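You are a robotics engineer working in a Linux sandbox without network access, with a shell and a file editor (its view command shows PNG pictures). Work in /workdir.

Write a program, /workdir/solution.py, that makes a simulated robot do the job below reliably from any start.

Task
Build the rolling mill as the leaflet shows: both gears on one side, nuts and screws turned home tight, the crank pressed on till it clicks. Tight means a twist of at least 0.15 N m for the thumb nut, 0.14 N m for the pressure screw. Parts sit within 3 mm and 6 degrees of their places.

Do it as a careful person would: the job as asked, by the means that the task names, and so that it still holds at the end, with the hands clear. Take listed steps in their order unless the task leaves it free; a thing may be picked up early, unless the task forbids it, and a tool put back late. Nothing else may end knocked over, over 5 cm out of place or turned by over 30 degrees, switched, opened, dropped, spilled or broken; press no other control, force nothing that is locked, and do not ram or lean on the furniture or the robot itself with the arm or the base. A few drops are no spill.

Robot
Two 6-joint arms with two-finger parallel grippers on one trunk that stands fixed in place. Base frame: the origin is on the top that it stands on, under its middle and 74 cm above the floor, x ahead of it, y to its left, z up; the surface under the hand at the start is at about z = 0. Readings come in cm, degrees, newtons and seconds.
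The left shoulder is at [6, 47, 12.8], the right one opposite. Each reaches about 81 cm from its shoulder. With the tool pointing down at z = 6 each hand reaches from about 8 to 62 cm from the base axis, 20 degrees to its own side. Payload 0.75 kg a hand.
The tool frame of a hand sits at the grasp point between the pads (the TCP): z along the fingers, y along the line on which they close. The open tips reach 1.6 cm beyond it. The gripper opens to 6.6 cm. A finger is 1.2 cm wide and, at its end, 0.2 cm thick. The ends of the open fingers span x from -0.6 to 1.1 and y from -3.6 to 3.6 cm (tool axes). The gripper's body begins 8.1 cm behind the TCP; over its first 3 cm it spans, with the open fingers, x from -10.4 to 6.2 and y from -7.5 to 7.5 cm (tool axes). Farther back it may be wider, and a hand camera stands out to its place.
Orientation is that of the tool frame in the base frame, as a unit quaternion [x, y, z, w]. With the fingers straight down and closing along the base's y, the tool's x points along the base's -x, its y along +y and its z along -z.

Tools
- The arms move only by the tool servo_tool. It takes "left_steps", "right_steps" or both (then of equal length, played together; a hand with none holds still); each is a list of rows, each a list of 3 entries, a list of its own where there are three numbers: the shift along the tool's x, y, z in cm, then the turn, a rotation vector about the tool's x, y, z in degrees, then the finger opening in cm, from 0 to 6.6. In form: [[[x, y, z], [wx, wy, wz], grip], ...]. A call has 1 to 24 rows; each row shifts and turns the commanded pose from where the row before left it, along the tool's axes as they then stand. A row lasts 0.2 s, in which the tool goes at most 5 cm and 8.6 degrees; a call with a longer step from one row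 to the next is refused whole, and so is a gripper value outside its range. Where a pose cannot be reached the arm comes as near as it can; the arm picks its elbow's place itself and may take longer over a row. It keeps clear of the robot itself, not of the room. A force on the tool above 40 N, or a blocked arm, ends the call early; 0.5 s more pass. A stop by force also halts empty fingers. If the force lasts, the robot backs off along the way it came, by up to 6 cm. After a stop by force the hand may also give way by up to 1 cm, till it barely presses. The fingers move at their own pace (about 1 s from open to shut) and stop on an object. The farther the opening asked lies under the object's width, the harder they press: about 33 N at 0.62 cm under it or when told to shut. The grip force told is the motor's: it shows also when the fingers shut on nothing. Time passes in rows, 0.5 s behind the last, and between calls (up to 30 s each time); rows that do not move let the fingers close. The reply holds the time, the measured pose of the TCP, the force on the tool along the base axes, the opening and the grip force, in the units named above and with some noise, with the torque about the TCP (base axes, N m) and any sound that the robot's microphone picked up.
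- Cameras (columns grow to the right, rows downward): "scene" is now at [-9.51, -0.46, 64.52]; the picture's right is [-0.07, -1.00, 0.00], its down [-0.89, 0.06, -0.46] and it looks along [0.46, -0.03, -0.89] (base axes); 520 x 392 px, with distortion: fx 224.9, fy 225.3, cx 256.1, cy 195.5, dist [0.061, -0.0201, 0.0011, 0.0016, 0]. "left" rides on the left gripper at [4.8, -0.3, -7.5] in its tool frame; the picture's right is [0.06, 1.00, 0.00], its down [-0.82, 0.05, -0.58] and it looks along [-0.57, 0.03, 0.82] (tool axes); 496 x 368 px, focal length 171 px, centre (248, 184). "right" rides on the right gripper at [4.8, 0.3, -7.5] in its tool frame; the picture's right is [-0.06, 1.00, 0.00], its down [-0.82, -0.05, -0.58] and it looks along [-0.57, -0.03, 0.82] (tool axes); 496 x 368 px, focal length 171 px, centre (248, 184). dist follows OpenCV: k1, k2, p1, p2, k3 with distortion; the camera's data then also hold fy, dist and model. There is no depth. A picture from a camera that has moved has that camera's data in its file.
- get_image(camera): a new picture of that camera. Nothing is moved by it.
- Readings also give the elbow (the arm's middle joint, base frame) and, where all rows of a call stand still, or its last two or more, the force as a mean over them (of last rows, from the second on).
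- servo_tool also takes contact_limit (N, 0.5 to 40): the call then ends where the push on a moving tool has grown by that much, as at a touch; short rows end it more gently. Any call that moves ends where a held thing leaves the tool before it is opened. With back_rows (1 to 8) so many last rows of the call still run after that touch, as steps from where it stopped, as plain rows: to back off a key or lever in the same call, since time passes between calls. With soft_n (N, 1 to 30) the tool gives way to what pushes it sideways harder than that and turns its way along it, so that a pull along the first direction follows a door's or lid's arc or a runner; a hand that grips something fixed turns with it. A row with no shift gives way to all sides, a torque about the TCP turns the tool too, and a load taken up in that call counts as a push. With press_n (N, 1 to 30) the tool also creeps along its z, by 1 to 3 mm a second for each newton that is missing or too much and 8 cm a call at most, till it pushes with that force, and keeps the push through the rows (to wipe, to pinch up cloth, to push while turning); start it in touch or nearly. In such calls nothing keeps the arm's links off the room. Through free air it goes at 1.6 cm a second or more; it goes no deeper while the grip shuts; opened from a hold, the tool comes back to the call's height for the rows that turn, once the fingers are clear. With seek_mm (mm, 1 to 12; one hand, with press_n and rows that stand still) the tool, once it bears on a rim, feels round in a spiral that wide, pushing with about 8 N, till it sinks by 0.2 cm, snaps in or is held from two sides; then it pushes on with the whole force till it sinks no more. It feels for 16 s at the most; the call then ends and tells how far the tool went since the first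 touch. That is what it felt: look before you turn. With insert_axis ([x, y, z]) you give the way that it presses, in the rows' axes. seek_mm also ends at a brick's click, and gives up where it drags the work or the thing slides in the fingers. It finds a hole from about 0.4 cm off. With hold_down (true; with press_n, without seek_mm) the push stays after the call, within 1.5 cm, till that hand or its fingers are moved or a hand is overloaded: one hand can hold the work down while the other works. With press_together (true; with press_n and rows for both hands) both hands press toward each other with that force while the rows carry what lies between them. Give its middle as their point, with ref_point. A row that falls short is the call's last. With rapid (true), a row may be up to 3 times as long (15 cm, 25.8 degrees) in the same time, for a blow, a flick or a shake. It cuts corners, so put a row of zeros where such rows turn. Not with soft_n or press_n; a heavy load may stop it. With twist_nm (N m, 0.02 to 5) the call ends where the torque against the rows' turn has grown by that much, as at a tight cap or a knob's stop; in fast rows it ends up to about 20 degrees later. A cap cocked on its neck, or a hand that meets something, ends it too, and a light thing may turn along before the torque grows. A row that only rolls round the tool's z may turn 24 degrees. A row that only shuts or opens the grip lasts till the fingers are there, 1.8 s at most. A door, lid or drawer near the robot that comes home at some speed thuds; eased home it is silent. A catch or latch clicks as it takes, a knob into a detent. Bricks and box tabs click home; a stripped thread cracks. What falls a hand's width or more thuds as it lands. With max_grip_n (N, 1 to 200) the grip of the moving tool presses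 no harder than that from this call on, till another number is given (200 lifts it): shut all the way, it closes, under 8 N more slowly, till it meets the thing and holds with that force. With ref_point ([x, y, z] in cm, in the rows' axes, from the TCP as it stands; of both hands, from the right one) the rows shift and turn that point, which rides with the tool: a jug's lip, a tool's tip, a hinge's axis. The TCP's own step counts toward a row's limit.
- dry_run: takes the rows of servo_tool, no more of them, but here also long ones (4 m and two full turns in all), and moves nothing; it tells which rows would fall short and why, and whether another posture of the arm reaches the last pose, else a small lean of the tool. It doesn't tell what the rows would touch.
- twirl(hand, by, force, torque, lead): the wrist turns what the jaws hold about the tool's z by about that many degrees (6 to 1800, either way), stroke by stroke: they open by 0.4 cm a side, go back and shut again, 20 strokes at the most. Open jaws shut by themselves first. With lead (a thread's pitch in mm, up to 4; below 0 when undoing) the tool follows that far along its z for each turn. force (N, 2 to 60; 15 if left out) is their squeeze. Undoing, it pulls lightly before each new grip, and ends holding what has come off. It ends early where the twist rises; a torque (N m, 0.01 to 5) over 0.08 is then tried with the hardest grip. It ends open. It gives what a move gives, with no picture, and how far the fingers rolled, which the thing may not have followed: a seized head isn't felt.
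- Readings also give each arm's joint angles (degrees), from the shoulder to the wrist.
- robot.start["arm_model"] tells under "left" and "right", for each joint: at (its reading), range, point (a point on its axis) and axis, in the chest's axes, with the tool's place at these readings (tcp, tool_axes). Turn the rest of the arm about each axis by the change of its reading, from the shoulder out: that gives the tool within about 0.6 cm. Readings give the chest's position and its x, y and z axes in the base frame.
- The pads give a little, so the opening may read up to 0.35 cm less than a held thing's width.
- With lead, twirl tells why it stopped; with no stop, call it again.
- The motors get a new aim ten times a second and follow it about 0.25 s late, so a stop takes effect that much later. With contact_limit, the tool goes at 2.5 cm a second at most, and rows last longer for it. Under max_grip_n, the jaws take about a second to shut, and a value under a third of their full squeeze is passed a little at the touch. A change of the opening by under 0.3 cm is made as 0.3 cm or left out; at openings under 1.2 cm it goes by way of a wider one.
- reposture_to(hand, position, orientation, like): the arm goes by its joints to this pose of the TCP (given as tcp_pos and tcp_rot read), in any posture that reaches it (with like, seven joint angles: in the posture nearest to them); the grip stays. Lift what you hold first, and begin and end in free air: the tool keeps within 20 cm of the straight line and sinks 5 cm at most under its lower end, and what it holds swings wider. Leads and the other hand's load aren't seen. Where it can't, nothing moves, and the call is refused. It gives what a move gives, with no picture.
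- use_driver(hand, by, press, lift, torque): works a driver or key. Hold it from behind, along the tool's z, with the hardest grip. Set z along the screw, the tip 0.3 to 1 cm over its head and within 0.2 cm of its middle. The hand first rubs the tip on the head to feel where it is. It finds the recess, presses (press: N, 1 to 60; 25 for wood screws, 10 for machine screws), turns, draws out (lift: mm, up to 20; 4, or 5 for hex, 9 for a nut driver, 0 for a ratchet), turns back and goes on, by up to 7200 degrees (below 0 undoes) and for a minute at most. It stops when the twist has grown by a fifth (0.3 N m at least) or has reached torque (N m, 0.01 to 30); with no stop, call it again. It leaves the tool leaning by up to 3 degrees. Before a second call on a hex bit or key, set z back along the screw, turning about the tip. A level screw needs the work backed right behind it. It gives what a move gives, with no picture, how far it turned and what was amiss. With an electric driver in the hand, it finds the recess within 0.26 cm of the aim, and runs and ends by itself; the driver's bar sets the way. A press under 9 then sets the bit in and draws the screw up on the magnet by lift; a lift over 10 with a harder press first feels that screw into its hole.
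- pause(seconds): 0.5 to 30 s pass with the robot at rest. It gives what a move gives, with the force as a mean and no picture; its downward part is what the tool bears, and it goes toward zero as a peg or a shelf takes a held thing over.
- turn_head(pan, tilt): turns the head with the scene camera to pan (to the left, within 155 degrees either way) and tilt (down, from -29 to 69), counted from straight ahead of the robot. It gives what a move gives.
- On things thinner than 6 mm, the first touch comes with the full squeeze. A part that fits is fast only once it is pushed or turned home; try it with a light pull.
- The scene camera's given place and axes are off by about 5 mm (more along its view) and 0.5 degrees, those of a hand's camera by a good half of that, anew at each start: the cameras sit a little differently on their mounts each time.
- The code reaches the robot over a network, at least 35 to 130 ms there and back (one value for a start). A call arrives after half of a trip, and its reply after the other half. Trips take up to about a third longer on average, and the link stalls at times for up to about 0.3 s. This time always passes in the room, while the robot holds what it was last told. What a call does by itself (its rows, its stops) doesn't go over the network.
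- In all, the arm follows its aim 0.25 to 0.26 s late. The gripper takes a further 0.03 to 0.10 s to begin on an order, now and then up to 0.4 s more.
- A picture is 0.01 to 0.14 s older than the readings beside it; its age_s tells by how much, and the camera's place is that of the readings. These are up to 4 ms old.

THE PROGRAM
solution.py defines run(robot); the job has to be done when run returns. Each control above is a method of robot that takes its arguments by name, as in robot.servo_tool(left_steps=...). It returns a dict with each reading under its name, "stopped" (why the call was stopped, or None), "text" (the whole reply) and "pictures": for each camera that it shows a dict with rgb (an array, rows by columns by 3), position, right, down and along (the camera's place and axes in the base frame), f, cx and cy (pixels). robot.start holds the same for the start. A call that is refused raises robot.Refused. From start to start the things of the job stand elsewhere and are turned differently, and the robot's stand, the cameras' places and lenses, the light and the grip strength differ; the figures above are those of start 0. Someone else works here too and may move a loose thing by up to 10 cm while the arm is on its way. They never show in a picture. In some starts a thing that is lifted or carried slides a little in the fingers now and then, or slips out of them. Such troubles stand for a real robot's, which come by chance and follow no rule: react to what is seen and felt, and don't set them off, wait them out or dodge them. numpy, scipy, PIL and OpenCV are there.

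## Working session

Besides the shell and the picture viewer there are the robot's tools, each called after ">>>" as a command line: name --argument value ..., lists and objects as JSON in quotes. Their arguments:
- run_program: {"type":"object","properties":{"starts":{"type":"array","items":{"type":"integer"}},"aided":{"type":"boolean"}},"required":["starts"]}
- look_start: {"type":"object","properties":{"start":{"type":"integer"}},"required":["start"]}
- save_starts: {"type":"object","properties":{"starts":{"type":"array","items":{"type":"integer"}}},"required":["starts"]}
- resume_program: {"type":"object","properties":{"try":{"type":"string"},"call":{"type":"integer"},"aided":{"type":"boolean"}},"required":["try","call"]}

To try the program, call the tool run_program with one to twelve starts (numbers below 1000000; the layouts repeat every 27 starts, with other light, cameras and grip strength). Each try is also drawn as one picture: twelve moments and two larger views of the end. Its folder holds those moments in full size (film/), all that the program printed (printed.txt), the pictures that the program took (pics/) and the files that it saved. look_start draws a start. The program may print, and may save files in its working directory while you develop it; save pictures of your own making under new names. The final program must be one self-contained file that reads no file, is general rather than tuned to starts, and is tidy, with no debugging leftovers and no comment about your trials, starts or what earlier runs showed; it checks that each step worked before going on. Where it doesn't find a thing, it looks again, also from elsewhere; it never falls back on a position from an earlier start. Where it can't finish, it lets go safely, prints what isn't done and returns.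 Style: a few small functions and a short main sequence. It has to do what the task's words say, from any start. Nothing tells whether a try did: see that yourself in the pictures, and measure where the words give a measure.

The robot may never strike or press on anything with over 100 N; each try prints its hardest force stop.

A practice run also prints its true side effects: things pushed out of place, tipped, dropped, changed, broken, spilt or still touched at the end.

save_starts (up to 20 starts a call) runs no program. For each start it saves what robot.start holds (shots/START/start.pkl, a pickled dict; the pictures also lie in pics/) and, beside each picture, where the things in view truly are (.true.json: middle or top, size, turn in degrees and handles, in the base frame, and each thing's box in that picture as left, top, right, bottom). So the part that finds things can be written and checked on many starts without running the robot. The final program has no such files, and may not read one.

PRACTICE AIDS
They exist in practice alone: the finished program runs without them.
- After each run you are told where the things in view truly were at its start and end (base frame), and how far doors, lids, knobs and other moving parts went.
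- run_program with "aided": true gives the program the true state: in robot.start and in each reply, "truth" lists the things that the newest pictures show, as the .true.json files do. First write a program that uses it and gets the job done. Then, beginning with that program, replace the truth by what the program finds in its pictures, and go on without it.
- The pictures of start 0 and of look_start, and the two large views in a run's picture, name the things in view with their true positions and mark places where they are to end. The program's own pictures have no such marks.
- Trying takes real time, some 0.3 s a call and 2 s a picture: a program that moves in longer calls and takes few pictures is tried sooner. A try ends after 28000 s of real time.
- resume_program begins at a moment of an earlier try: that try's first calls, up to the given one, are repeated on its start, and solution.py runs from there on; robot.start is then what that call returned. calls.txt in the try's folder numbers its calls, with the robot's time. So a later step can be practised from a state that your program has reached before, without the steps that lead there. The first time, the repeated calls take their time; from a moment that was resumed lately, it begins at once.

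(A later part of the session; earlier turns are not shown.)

>>> run_program --starts '[108,109,110,111,112,113,114,115]'

```text
start 108: the program ran to its end; ended at 2707 s after 1474 calls; force stops 0; side effects: none; picture: runs/053_start108/film.png
truly, at the start (base frame, cm): bronze bearing middle [3.0, -18.0, 2.5], turned 123.0 degrees; bronze bearing middle [5.0, -23.0, 2.5], turned -90.0 degrees; bronze bearing middle [3.8, -28.0, 2.5], turned 127.0 degrees; bronze bearing middle [11.8, -16.2, 2.5], turned -90.0 degrees; pressure block middle [11.8, -23.0, 1.9], turned -90.0 degrees; pressure block middle [11.8, -29.8, 1.9], turned -90.0 degrees; drive roller middle [6.4, 23.2, 2.9], turned -76.0 degrees; top roller middle [12.9, 24.2, 2.9], turned -77.0 degrees; mill bridge middle [23.6, 32.9, 1.7], turned -148.0 degrees; thumb nut middle [19.2, -11.2, 0.7], turned 139.0 degrees; pressure screw middle [24.2, -12.4, 2.3], turned 168.0 degrees; thumb nut middle [17.9, -21.0, 1.5], turned 90.0 degrees; pressure screw middle [23.9, -17.8, 2.3], turned 145.0 degrees; mill crank middle [21.5, -29.2, 2.0], turned 0.0 degrees; fittings board middle [14.5, -23.0, 1.5], turned -90.0 degrees; roller board middle [14.9, 23.5, 1.6], turned -90.0 degrees
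truly, at the end (base frame, cm): bronze bearing middle [17.5, -2.4, 8.7], turned 90.0 degrees; bronze bearing middle [17.5, -2.4, 12.2], turned 90.0 degrees; pressure block middle [17.5, -2.4, 14.0], turned -90.0 degrees; pressure block middle [17.5, 6.4, 14.0], turned 90.0 degrees; drive roller middle [17.5, 1.6, 8.6], turned -180.0 degrees; top roller middle [17.5, 2.8, 12.0], turned -125.0 degrees; mill bridge middle [17.5, 1.9, 16.5], turned 90.0 degrees; thumb nut middle [14.9, 6.4, 17.7], turned -161.0 degrees; pressure screw middle [17.5, -2.5, 18.1], turned 12.0 degrees; thumb nut middle [20.1, -2.4, 17.7], turned 79.0 degrees; pressure screw middle [17.5, 6.3, 18.1], turned -50.0 degrees; mill crank middle [18.0, -8.0, 5.6], turned 0.0 degrees; roller board middle [14.9, 23.5, 1.6], turned -90.0 degrees; fittings board middle [14.5, -23.0, 1.5], turned -90.0 degrees; rolling mill leaflet middle [46.7, 14.4, 13.3], turned -76.0 degrees; mill frame middle [17.5, 2.0, 8.9], turned -90.0 degrees
Hitch: the bearing is not where it was
Hitch: the screw has turned in the fingers
Hitch: the screw has turned in the fingers
The mill is built.

start 109: the program ran to its end; ended at 2229 s after 1205 calls; force stops 0; side effects: none; picture: runs/053_start109/film.png
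truly, at the start (base frame, cm): bronze bearing middle [11.3, -17.2, 2.5], turned 66.0 degrees; bronze bearing middle [4.2, -23.7, 2.5], turned -89.0 degrees; bronze bearing middle [2.7, -33.0, 2.5], turned -32.0 degrees; bronze bearing middle [16.0, -11.2, 1.7], turned 96.0 degrees; pressure block middle [11.0, -23.6, 1.9], turned -89.0 degrees; pressure block middle [11.1, -30.4, 1.9], turned -89.0 degrees; drive roller middle [5.9, 21.8, 2.9], turned -62.0 degrees; top roller middle [12.4, 22.0, 2.9], turned -67.0 degrees; mill bridge middle [21.3, 20.4, 1.7], turned -96.0 degrees; thumb nut middle [17.0, -16.0, 1.5], turned 91.0 degrees; pressure screw middle [31.2, -28.7, 1.0], turned 15.0 degrees; thumb nut middle [15.8, -22.9, 1.5], turned 46.0 degrees; pressure screw middle [25.5, -16.0, 2.3], turned 79.0 degrees; mill crank middle [20.8, -29.7, 2.0], turned 1.0 degrees; mill frame middle [17.5, 2.0, 8.9], turned -90.0 degrees; rolling mill leaflet middle [48.0, 4.0, 13.3], turned -70.0 degrees
truly, at the end (base frame, cm): bronze bearing middle [17.5, -2.4, 8.7], turned -89.0 degrees; bronze bearing middle [17.5, -2.4, 12.2], turned -90.0 degrees; pressure block middle [17.5, -2.4, 14.0], turned -90.0 degrees; pressure block middle [17.5, 6.4, 14.0], turned 90.0 degrees; drive roller middle [17.5, 1.6, 8.6], turned -180.0 degrees; top roller middle [17.5, 2.7, 12.0], turned -128.0 degrees; mill bridge middle [17.5, 1.9, 16.5], turned -90.0 degrees; thumb nut middle [20.1, -2.4, 17.7], turned 74.0 degrees; pressure screw middle [17.5, -2.5, 18.1], turned -125.0 degrees; thumb nut middle [14.9, 6.4, 17.7], turned 99.0 degrees; pressure screw middle [17.5, 6.3, 18.1], turned -92.0 degrees; mill crank middle [18.4, -8.0, 5.7], turned 0.0 degrees; fittings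 board middle [13.7, -23.6, 1.5], turned -89.0 degrees; roller board middle [14.4, 21.1, 1.6], turned -96.0 degrees; mill frame middle [17.5, 2.0, 8.9], turned -90.0 degrees; rolling mill leaflet middle [48.0, 4.0, 13.3], turned -70.0 degrees
Hitch: the bearing has turned in the fingers
Hitch: the block has slipped
Hitch: the block has slipped
Hitch: the bridge sticks
The mill is built.

start 110: the program ran to its end; ended at 1949 s after 1140 calls; force stops 0; side effects: none; picture: runs/053_start110/film.png
truly, at the start (base frame, cm): bronze bearing middle [2.9, -12.8, 2.5], turned 92.0 degrees; bronze bearing middle [5.0, -23.0, 2.5], turned -90.0 degrees; bronze bearing middle [5.7, -32.9, 2.5], turned 96.0 degrees; bronze bearing middle [14.5, -13.7, 2.5], turned -52.0 degrees; pressure block middle [11.8, -23.0, 1.9], turned -90.0 degrees; pressure block middle [11.8, -29.8, 1.9], turned -90.0 degrees; drive roller middle [3.0, 25.7, 2.9], turned -84.0 degrees; top roller middle [9.6, 25.7, 2.9], turned -85.0 degrees; mill bridge middle [20.4, 31.4, 1.7], turned 37.0 degrees; thumb nut middle [24.8, -11.2, 0.7], turned 67.0 degrees; pressure screw middle [24.0, -15.8, 3.8], turned 90.0 degrees; thumb nut middle [17.9, -21.0, 1.5], turned 90.0 degrees; pressure screw middle [24.0, -22.2, 3.8], turned 90.0 degrees; mill crank middle [21.5, -29.2, 2.0], turned 0.0 degrees; fittings board middle [14.5, -23.0, 1.5], turned -90.0 degrees; rolling mill leaflet middle [45.5, -4.7, 13.3], turned -104.0 degrees
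truly, at the end (base frame, cm): bronze bearing middle [17.5, -2.4, 12.2], turned 90.0 degrees; bronze bearing middle [17.5, -2.4, 8.7], turned -90.0 degrees; pressure block middle [17.5, -2.4, 14.0], turned -90.0 degrees; drive roller middle [17.5, 1.6, 8.6], turned -180.0 degrees; top roller middle [17.5, 2.7, 12.0], turned -128.0 degrees; mill bridge middle [17.4, 1.9, 16.5], turned -90.0 degrees; thumb nut middle [20.1, -2.4, 17.7], turned 29.0 degrees; pressure screw middle [17.4, -2.5, 18.1], turned 88.0 degrees; thumb nut middle [14.9, 6.4, 17.7], turned 51.0 degrees; pressure screw middle [17.5, 6.3, 18.1], turned 88.0 degrees; mill crank middle [18.0, -8.0, 5.6], turned 0.0 degrees; fittings board middle [14.5, -23.0, 1.5], turned -90.0 degrees; roller board middle [11.4, 24.7, 1.6], turned -98.0 degrees; rolling mill leaflet middle [45.5, -4.7, 13.3], turned -104.0 degrees; mill frame middle [17.5, 2.0, 8.9], turned -90.0 degrees
Hitch: the bearing is not where it was
The mill is built.

start 111: the program ran to its end; ended at 2185 s after 1268 calls; force stops 0; side effects: none; picture: runs/053_start111/film.png
truly, at the start (base frame, cm): bronze bearing middle [0.2, -16.1, 2.3], turned -136.0 degrees; bronze bearing middle [5.2, -25.6, 2.5], turned -87.0 degrees; bronze bearing middle [5.5, -32.4, 2.5], turned -87.0 degrees; bronze bearing middle [10.3, -17.8, 2.5], turned 15.0 degrees; pressure block middle [11.3, -23.4, 1.9], turned -35.0 degrees; pressure block middle [12.3, -34.3, 1.9], turned -102.0 degrees; drive roller middle [2.7, 20.5, 2.9], turned 39.0 degrees; top roller middle [8.6, 23.2, 2.9], turned 24.0 degrees; mill bridge middle [20.1, 19.0, 1.7], turned 111.0 degrees; thumb nut middle [19.5, -15.1, 1.5], turned -172.0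 degrees; pressure screw middle [32.0, -27.4, 1.5], turned -94.0 degrees; thumb nut middle [10.0, -29.0, 1.5], turned 50.0 degrees; pressure screw middle [24.1, -23.9, 3.8], turned 93.0 degrees; mill crank middle [22.0, -31.1, 2.0], turned 3.0 degrees; fittings board middle [14.7, -25.2, 1.5], turned -87.0 degrees
truly, at the end (base frame, cm): bronze bearing middle [17.5, 6.4, 12.2], turned 91.0 degrees; bronze bearing middle [17.5, -2.4, 12.2], turned -90.0 degrees; bronze bearing middle [17.5, -2.4, 8.7], turned -90.0 degrees; pressure block middle [17.5, -2.4, 14.0], turned -90.0 degrees; pressure block middle [17.5, 6.4, 14.0], turned -90.0 degrees; drive roller middle [17.5, 1.6, 8.6], turned -180.0 degrees; top roller middle [17.5, 2.6, 12.0], turned -39.0 degrees; mill bridge middle [17.5, 1.9, 16.5], turned 90.0 degrees; thumb nut middle [14.9, 6.4, 17.7], turned 150.0 degrees; pressure screw middle [17.5, 6.3, 18.1], turned -75.0 degrees; thumb nut middle [20.1, -2.4, 17.7], turned -79.0 degrees; pressure screw middle [17.4, -2.5, 18.1], turned 153.0 degrees; mill crank middle [18.4, -8.0, 5.7], turned 0.0 degrees; fittings board middle [14.7, -25.2, 1.5], turned -87.0 degrees; roller board middle [10.7, 23.1, 1.6], turned -73.0 degrees; mill frame middle [17.5, 2.0, 8.9], turned -90.0 degrees
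Hitch: the bearing is not where it was
The mill is built.

start 112: the program ran to its end; ended at 1784 s after 992 calls; force stops 0; side effects: none; picture: runs/053_start112/film.png
truly, at the start (base frame, cm): bronze bearing middle [4.2, -14.5, 2.5], turned -13.0 degrees; bronze bearing middle [6.4, -24.7, 2.5], turned -161.0 degrees; bronze bearing middle [2.5, -31.6, 2.5], turned 32.0 degrees; bronze bearing middle [11.8, -17.8, 2.5], turned -93.0 degrees; pressure block middle [11.5, -24.6, 1.9], turned -93.0 degrees; pressure block middle [12.5, -34.1, 1.9], turned -135.0 degrees; drive roller middle [1.3, 24.9, 2.9], turned -50.0 degrees; top roller middle [7.7, 26.5, 2.9], turned -55.0 degrees; mill bridge middle [16.7, 26.7, 1.7], turned -84.0 degrees; thumb nut middle [26.6, -11.6, 0.7], turned -8.0 degrees; pressure screw middle [24.0, -17.9, 3.8], turned 87.0 degrees; thumb nut middle [17.7, -22.8, 1.5], turned 87.0 degrees; pressure screw middle [23.7, -24.3, 3.8], turned 87.0 degrees; mill crank middle [20.9, -31.2, 2.0], turned -3.0 degrees; fittings board middle [14.2, -24.7, 1.5], turned -93.0 degrees; rolling mill leaflet middle [44.6, -3.0, 13.3], turned -107.0 degrees
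truly, at the end (base frame, cm): bronze bearing middle [17.5, -2.4, 8.7], turned -90.0 degrees; bronze bearing middle [17.5, -2.4, 12.2], turned 90.0 degrees; pressure block middle [17.5, -2.4, 14.0], turned -90.0 degrees; pressure block middle [17.5, 6.4, 14.0], turned 90.0 degrees; drive roller middle [17.5, 1.6, 8.6], turned -180.0 degrees; top roller middle [17.5, 2.8, 12.0], turned -138.0 degrees; mill bridge middle [17.5, 2.1, 16.5], turned -90.0 degrees; thumb nut middle [14.9, 6.4, 17.7], turned 46.0 degrees; pressure screw middle [17.5, -2.3, 18.1], turned 133.0 degrees; thumb nut middle [20.1, -2.4, 17.7], turned 79.0 degrees; pressure screw middle [17.5, 6.5, 18.1], turned 99.0 degrees; mill crank middle [18.2, -8.0, 5.7], turned 0.0 degrees; fittings board middle [14.1, -24.8, 1.5], turned -93.0 degrees; roller board middle [9.8, 26.0, 1.6], turned -84.0 degrees; mill frame middle [17.5, 2.0, 8.9], turned -90.0 degrees; rolling mill leaflet middle [44.6, -3.0, 13.3], turned -107.0 degrees
Hitch: the nut has slipped
The mill is built.

start 113: the program ran to its end; ended at 5307 s after 3082 calls; force stops 0; side effects: mill bearing0 on the floor; picture: runs/053_start113/film.png
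truly, at the start (base frame, cm): bronze bearing middle [-0.4, -18.4, 2.1], turned -140.0 degrees; bronze bearing middle [5.0, -23.0, 2.5], turned -90.0 degrees; bronze bearing middle [5.0, -29.8, 2.5], turned -90.0 degrees; bronze bearing middle [8.9, -11.0, 2.1], turned -77.0 degrees; pressure block middle [11.8, -23.0, 1.9], turned -90.0 degrees; pressure block middle [10.6, -35.3, 1.3], turned -130.0 degrees; drive roller middle [3.8, 24.7, 2.9], turned -57.0 degrees; top roller middle [10.3, 25.5, 2.9], turned -62.0 degrees; mill bridge middle [19.3, 24.6, 1.7], turned -91.0 degrees; thumb nut middle [6.4, -18.2, 1.5], turned 49.0 degrees; pressure screw middle [24.0, -15.8, 3.8], turned 90.0 degrees; thumb nut middle [9.9, -30.1, 1.5], turned 91.0 degrees; pressure screw middle [25.5, -20.8, 2.3], turned -160.0 degrees; mill crank middle [21.5, -29.3, 2.0], turned 0.0 degrees; roller board middle [12.3, 24.7, 1.6], turned -91.0 degrees; fittings board middle [14.5, -23.0, 1.5], turned -90.0 degrees
truly, at the end (base frame, cm): bronze bearing middle [17.5, -2.4, 8.7], turned -90.0 degrees; bronze bearing middle [17.5, 6.4, 8.7], turned 90.0 degrees; bronze bearing middle [17.5, -2.4, 12.2], turned 90.0 degrees; pressure block middle [11.8, -23.0, 1.9], turned -90.0 degrees; pressure block middle [10.6, -35.3, 1.3], turned -130.0 degrees; drive roller middle [17.5, 1.7, 8.6], turned -180.0 degrees; top roller middle [10.3, 25.5, 2.9], turned -120.0 degrees; mill bridge middle [19.3, 24.6, 1.7], turned -91.0 degrees; thumb nut middle [14.9, -15.4, 1.5], turned 69.0 degrees; pressure screw middle [24.0, -15.8, 3.8], turned 90.0 degrees; thumb nut middle [9.9, -30.1, 1.5], turned 91.0 degrees; pressure screw middle [25.5, -20.8, 2.3], turned -160.0 degrees; mill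 crank middle [21.5, -29.3, 2.0], turned 0.0 degrees; fittings board middle [14.5, -23.0, 1.5], turned -90.0 degrees; roller board middle [12.3, 24.7, 1.6], turned -91.0 degrees; rolling mill leaflet middle [44.7, -6.5, 13.3], turned -83.0 degrees
Hitch: the bearing has slipped
Hitch: the bearing has slipped
Hitch: no bearing is to be seen
Hitch: no bearing is to be seen
Hitch: no bearing is to be seen
Hitch: no bearing is to be seen
Hitch: no bearing is to be seen
Hitch: no bearing is to be seen
Hitch: no bearing is to be seen
Hitch: no bearing is to be seen
Not done: bearing, top roller, block, block, bridge, nut, nut, screw, screw, crank

start 114: the program ran to its end; ended at 1969 s after 1078 calls; force stops 0; side effects: none; picture: runs/053_start114/film.png
truly, at the start (base frame, cm): bronze bearing middle [7.8, -18.5, 2.5], turned -174.0 degrees; bronze bearing middle [2.0, -23.0, 2.5], turned 92.0 degrees; bronze bearing middle [5.4, -33.1, 2.5], turned -171.0 degrees; bronze bearing middle [8.9, -12.2, 2.2], turned -179.0 degrees; pressure block middle [11.7, -29.4, 1.9], turned -59.0 degrees; pressure block middle [14.0, -35.4, 1.6], turned 136.0 degrees; drive roller middle [4.3, 25.6, 2.9], turned -68.0 degrees; top roller middle [10.8, 26.9, 2.9], turned -69.0 degrees; mill bridge middle [20.1, 31.4, 1.7], turned -57.0 degrees; thumb nut middle [12.9, -18.4, 1.5], turned 158.0 degrees; pressure screw middle [25.9, -22.6, 1.4], turned -77.0 degrees; thumb nut middle [4.3, -27.9, 1.5], turned -176.0 degrees; pressure screw middle [36.9, -27.3, 1.5], turned 169.0 degrees; mill crank middle [21.6, -29.0, 2.0], turned 7.0 degrees; fittings board middle [13.9, -23.6, 1.5], turned -83.0 degrees; rolling mill leaflet middle [44.7, 10.1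, 13.3], turned -101.0 degrees
truly, at the end (base frame, cm): bronze bearing middle [17.5, -2.4, 8.7], turned 90.0 degrees; bronze bearing middle [17.5, -2.4, 12.2], turned -89.0 degrees; pressure block middle [17.5, -2.4, 14.0], turned -90.0 degrees; pressure block middle [17.5, 6.4, 14.0], turned 90.0 degrees; drive roller middle [17.5, 1.6, 8.6], turned -180.0 degrees; top roller middle [17.5, 2.8, 12.0], turned -128.0 degrees; mill bridge middle [17.4, 1.9, 16.5], turned -90.0 degrees; thumb nut middle [14.9, 6.4, 17.7], turned 69.0 degrees; pressure screw middle [17.4, -2.5, 18.1], turned -50.0 degrees; thumb nut middle [20.1, -2.4, 17.7], turned 128.0 degrees; pressure screw middle [17.5, 6.3, 18.1], turned -136.0 degrees; mill crank middle [18.2, -8.0, 5.7], turned 0.0 degrees; fittings board middle [13.9, -23.6, 1.5], turned -83.0 degrees; roller board middle [12.8, 26.3, 1.6], turned -87.0 degrees; rolling mill leaflet middle [44.7, 10.1, 13.3], turned -101.0 degrees; mill frame middle [17.5, 2.0, 8.9], turned -90.0 degrees
Hitch: the fingers miss the block
The mill is built.

start 115: the program ran to its end; ended at 4779 s after 2848 calls; force stops 0; side effects: none; picture: runs/053_start115/film.png
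truly, at the start (base frame, cm): bronze bearing middle [4.2, -11.3, 2.3], turned 45.0 degrees; bronze bearing middle [4.7, -22.7, 2.5], turned -97.0 degrees; bronze bearing middle [3.8, -29.5, 2.5], turned -97.0 degrees; bronze bearing middle [10.7, -17.6, 2.5], turned -171.0 degrees; pressure block middle [11.4, -23.6, 1.9], turned -97.0 degrees; pressure block middle [10.6, -30.3, 1.9], turned -97.0 degrees; drive roller middle [3.2, 25.5, 2.9], turned -64.0 degrees; top roller middle [9.6, 27.2, 2.9], turned -66.0 degrees; mill bridge middle [18.1, 32.3, 1.7], turned 62.0 degrees; thumb nut middle [21.1, -15.5, 1.5], turned -71.0 degrees; pressure screw middle [27.3, -14.1, 1.0], turned 81.0 degrees; thumb nut middle [17.7, -22.3, 1.5], turned 83.0 degrees; pressure screw middle [23.6, -24.3, 3.8], turned 83.0 degrees; mill crank middle [20.3, -31.0, 2.0], turned -7.0 degrees; fittings board middle [14.1, -23.9, 1.5], turned -97.0 degrees; roller board middle [11.6, 26.7, 1.6], turned -84.0 degrees
truly, at the end (base frame, cm): bronze bearing middle [17.5, -2.4, 12.2], turned 90.0 degrees; bronze bearing middle [17.5, 6.4, 12.2], turned -90.0 degrees; bronze bearing middle [17.5, -2.4, 8.7], turned 90.0 degrees; pressure block middle [11.4, -23.6, 1.9], turned -97.0 degrees; pressure block middle [10.6, -30.3, 1.9], turned -97.0 degrees; drive roller middle [17.5, 1.8, 8.6], turned -95.0 degrees; top roller middle [17.5, 2.8, 12.0], turned 0.0 degrees; mill bridge middle [18.1, 32.3, 1.7], turned 62.0 degrees; thumb nut middle [21.1, -15.5, 1.5], turned -71.0 degrees; pressure screw middle [27.3, -14.1, 1.0], turned 81.0 degrees; thumb nut middle [17.7, -22.3, 1.5], turned 83.0 degrees; pressure screw middle [23.6, -24.3, 3.8], turned 83.0 degrees; mill crank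 middle [20.3, -31.0, 2.0], turned -7.0 degrees; fittings board middle [14.1, -23.9, 1.5], turned -97.0 degrees; roller board middle [11.6, 26.7, 1.6], turned -84.0 degrees; rolling mill leaflet middle [44.4, 7.4, 13.3], turned -89.0 degrees
Hitch: the bearing has slipped
Hitch: the top roller is not in its place
Hitch: no top roller is to be seen
Hitch: no top roller is to be seen
Hitch: no top roller is to be seen
Hitch: no top roller is to be seen
Hitch: no top roller is to be seen
Hitch: no top roller is to be seen
Hitch: no top roller is to be seen
Not done: top roller, block, block, bridge, nut, nut, screw, screw, crank
```

```bash
cd /workdir && ls src exp && wc -l src/*
```

```text
exp:
common.py
dry.py
e10.py
e11.py
e12.py
e13.py
e14.py
e15.py
e16.py
e17.py
e18.py
e19.py
e20.py
e21.py
e22.py
e23.py
e24.py
e25.py
e4.py
e5.py
e6.py
e7.py
e8.py
e9.py
full.py
h.py
tw.py

src:
a_geom.py
b_models.py
c_vision.py
d_arm.py
dev.py
e_find.py
f_plan.py
g_bench.py
h_skills.py
i_fasten.py
y_main.py
z_run.py
  153 src/a_geom.py
   95 src/b_models.py
  219 src/c_vision.py
  229 src/d_arm.py
   58 src/dev.py
  138 src/e_find.py
  214 src/f_plan.py
  168 src/g_bench.py
  230 src/h_skills.py
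  117 src/i_fasten.py
   72 src/y_main.py
   14 src/z_run.py
 1707 total
```

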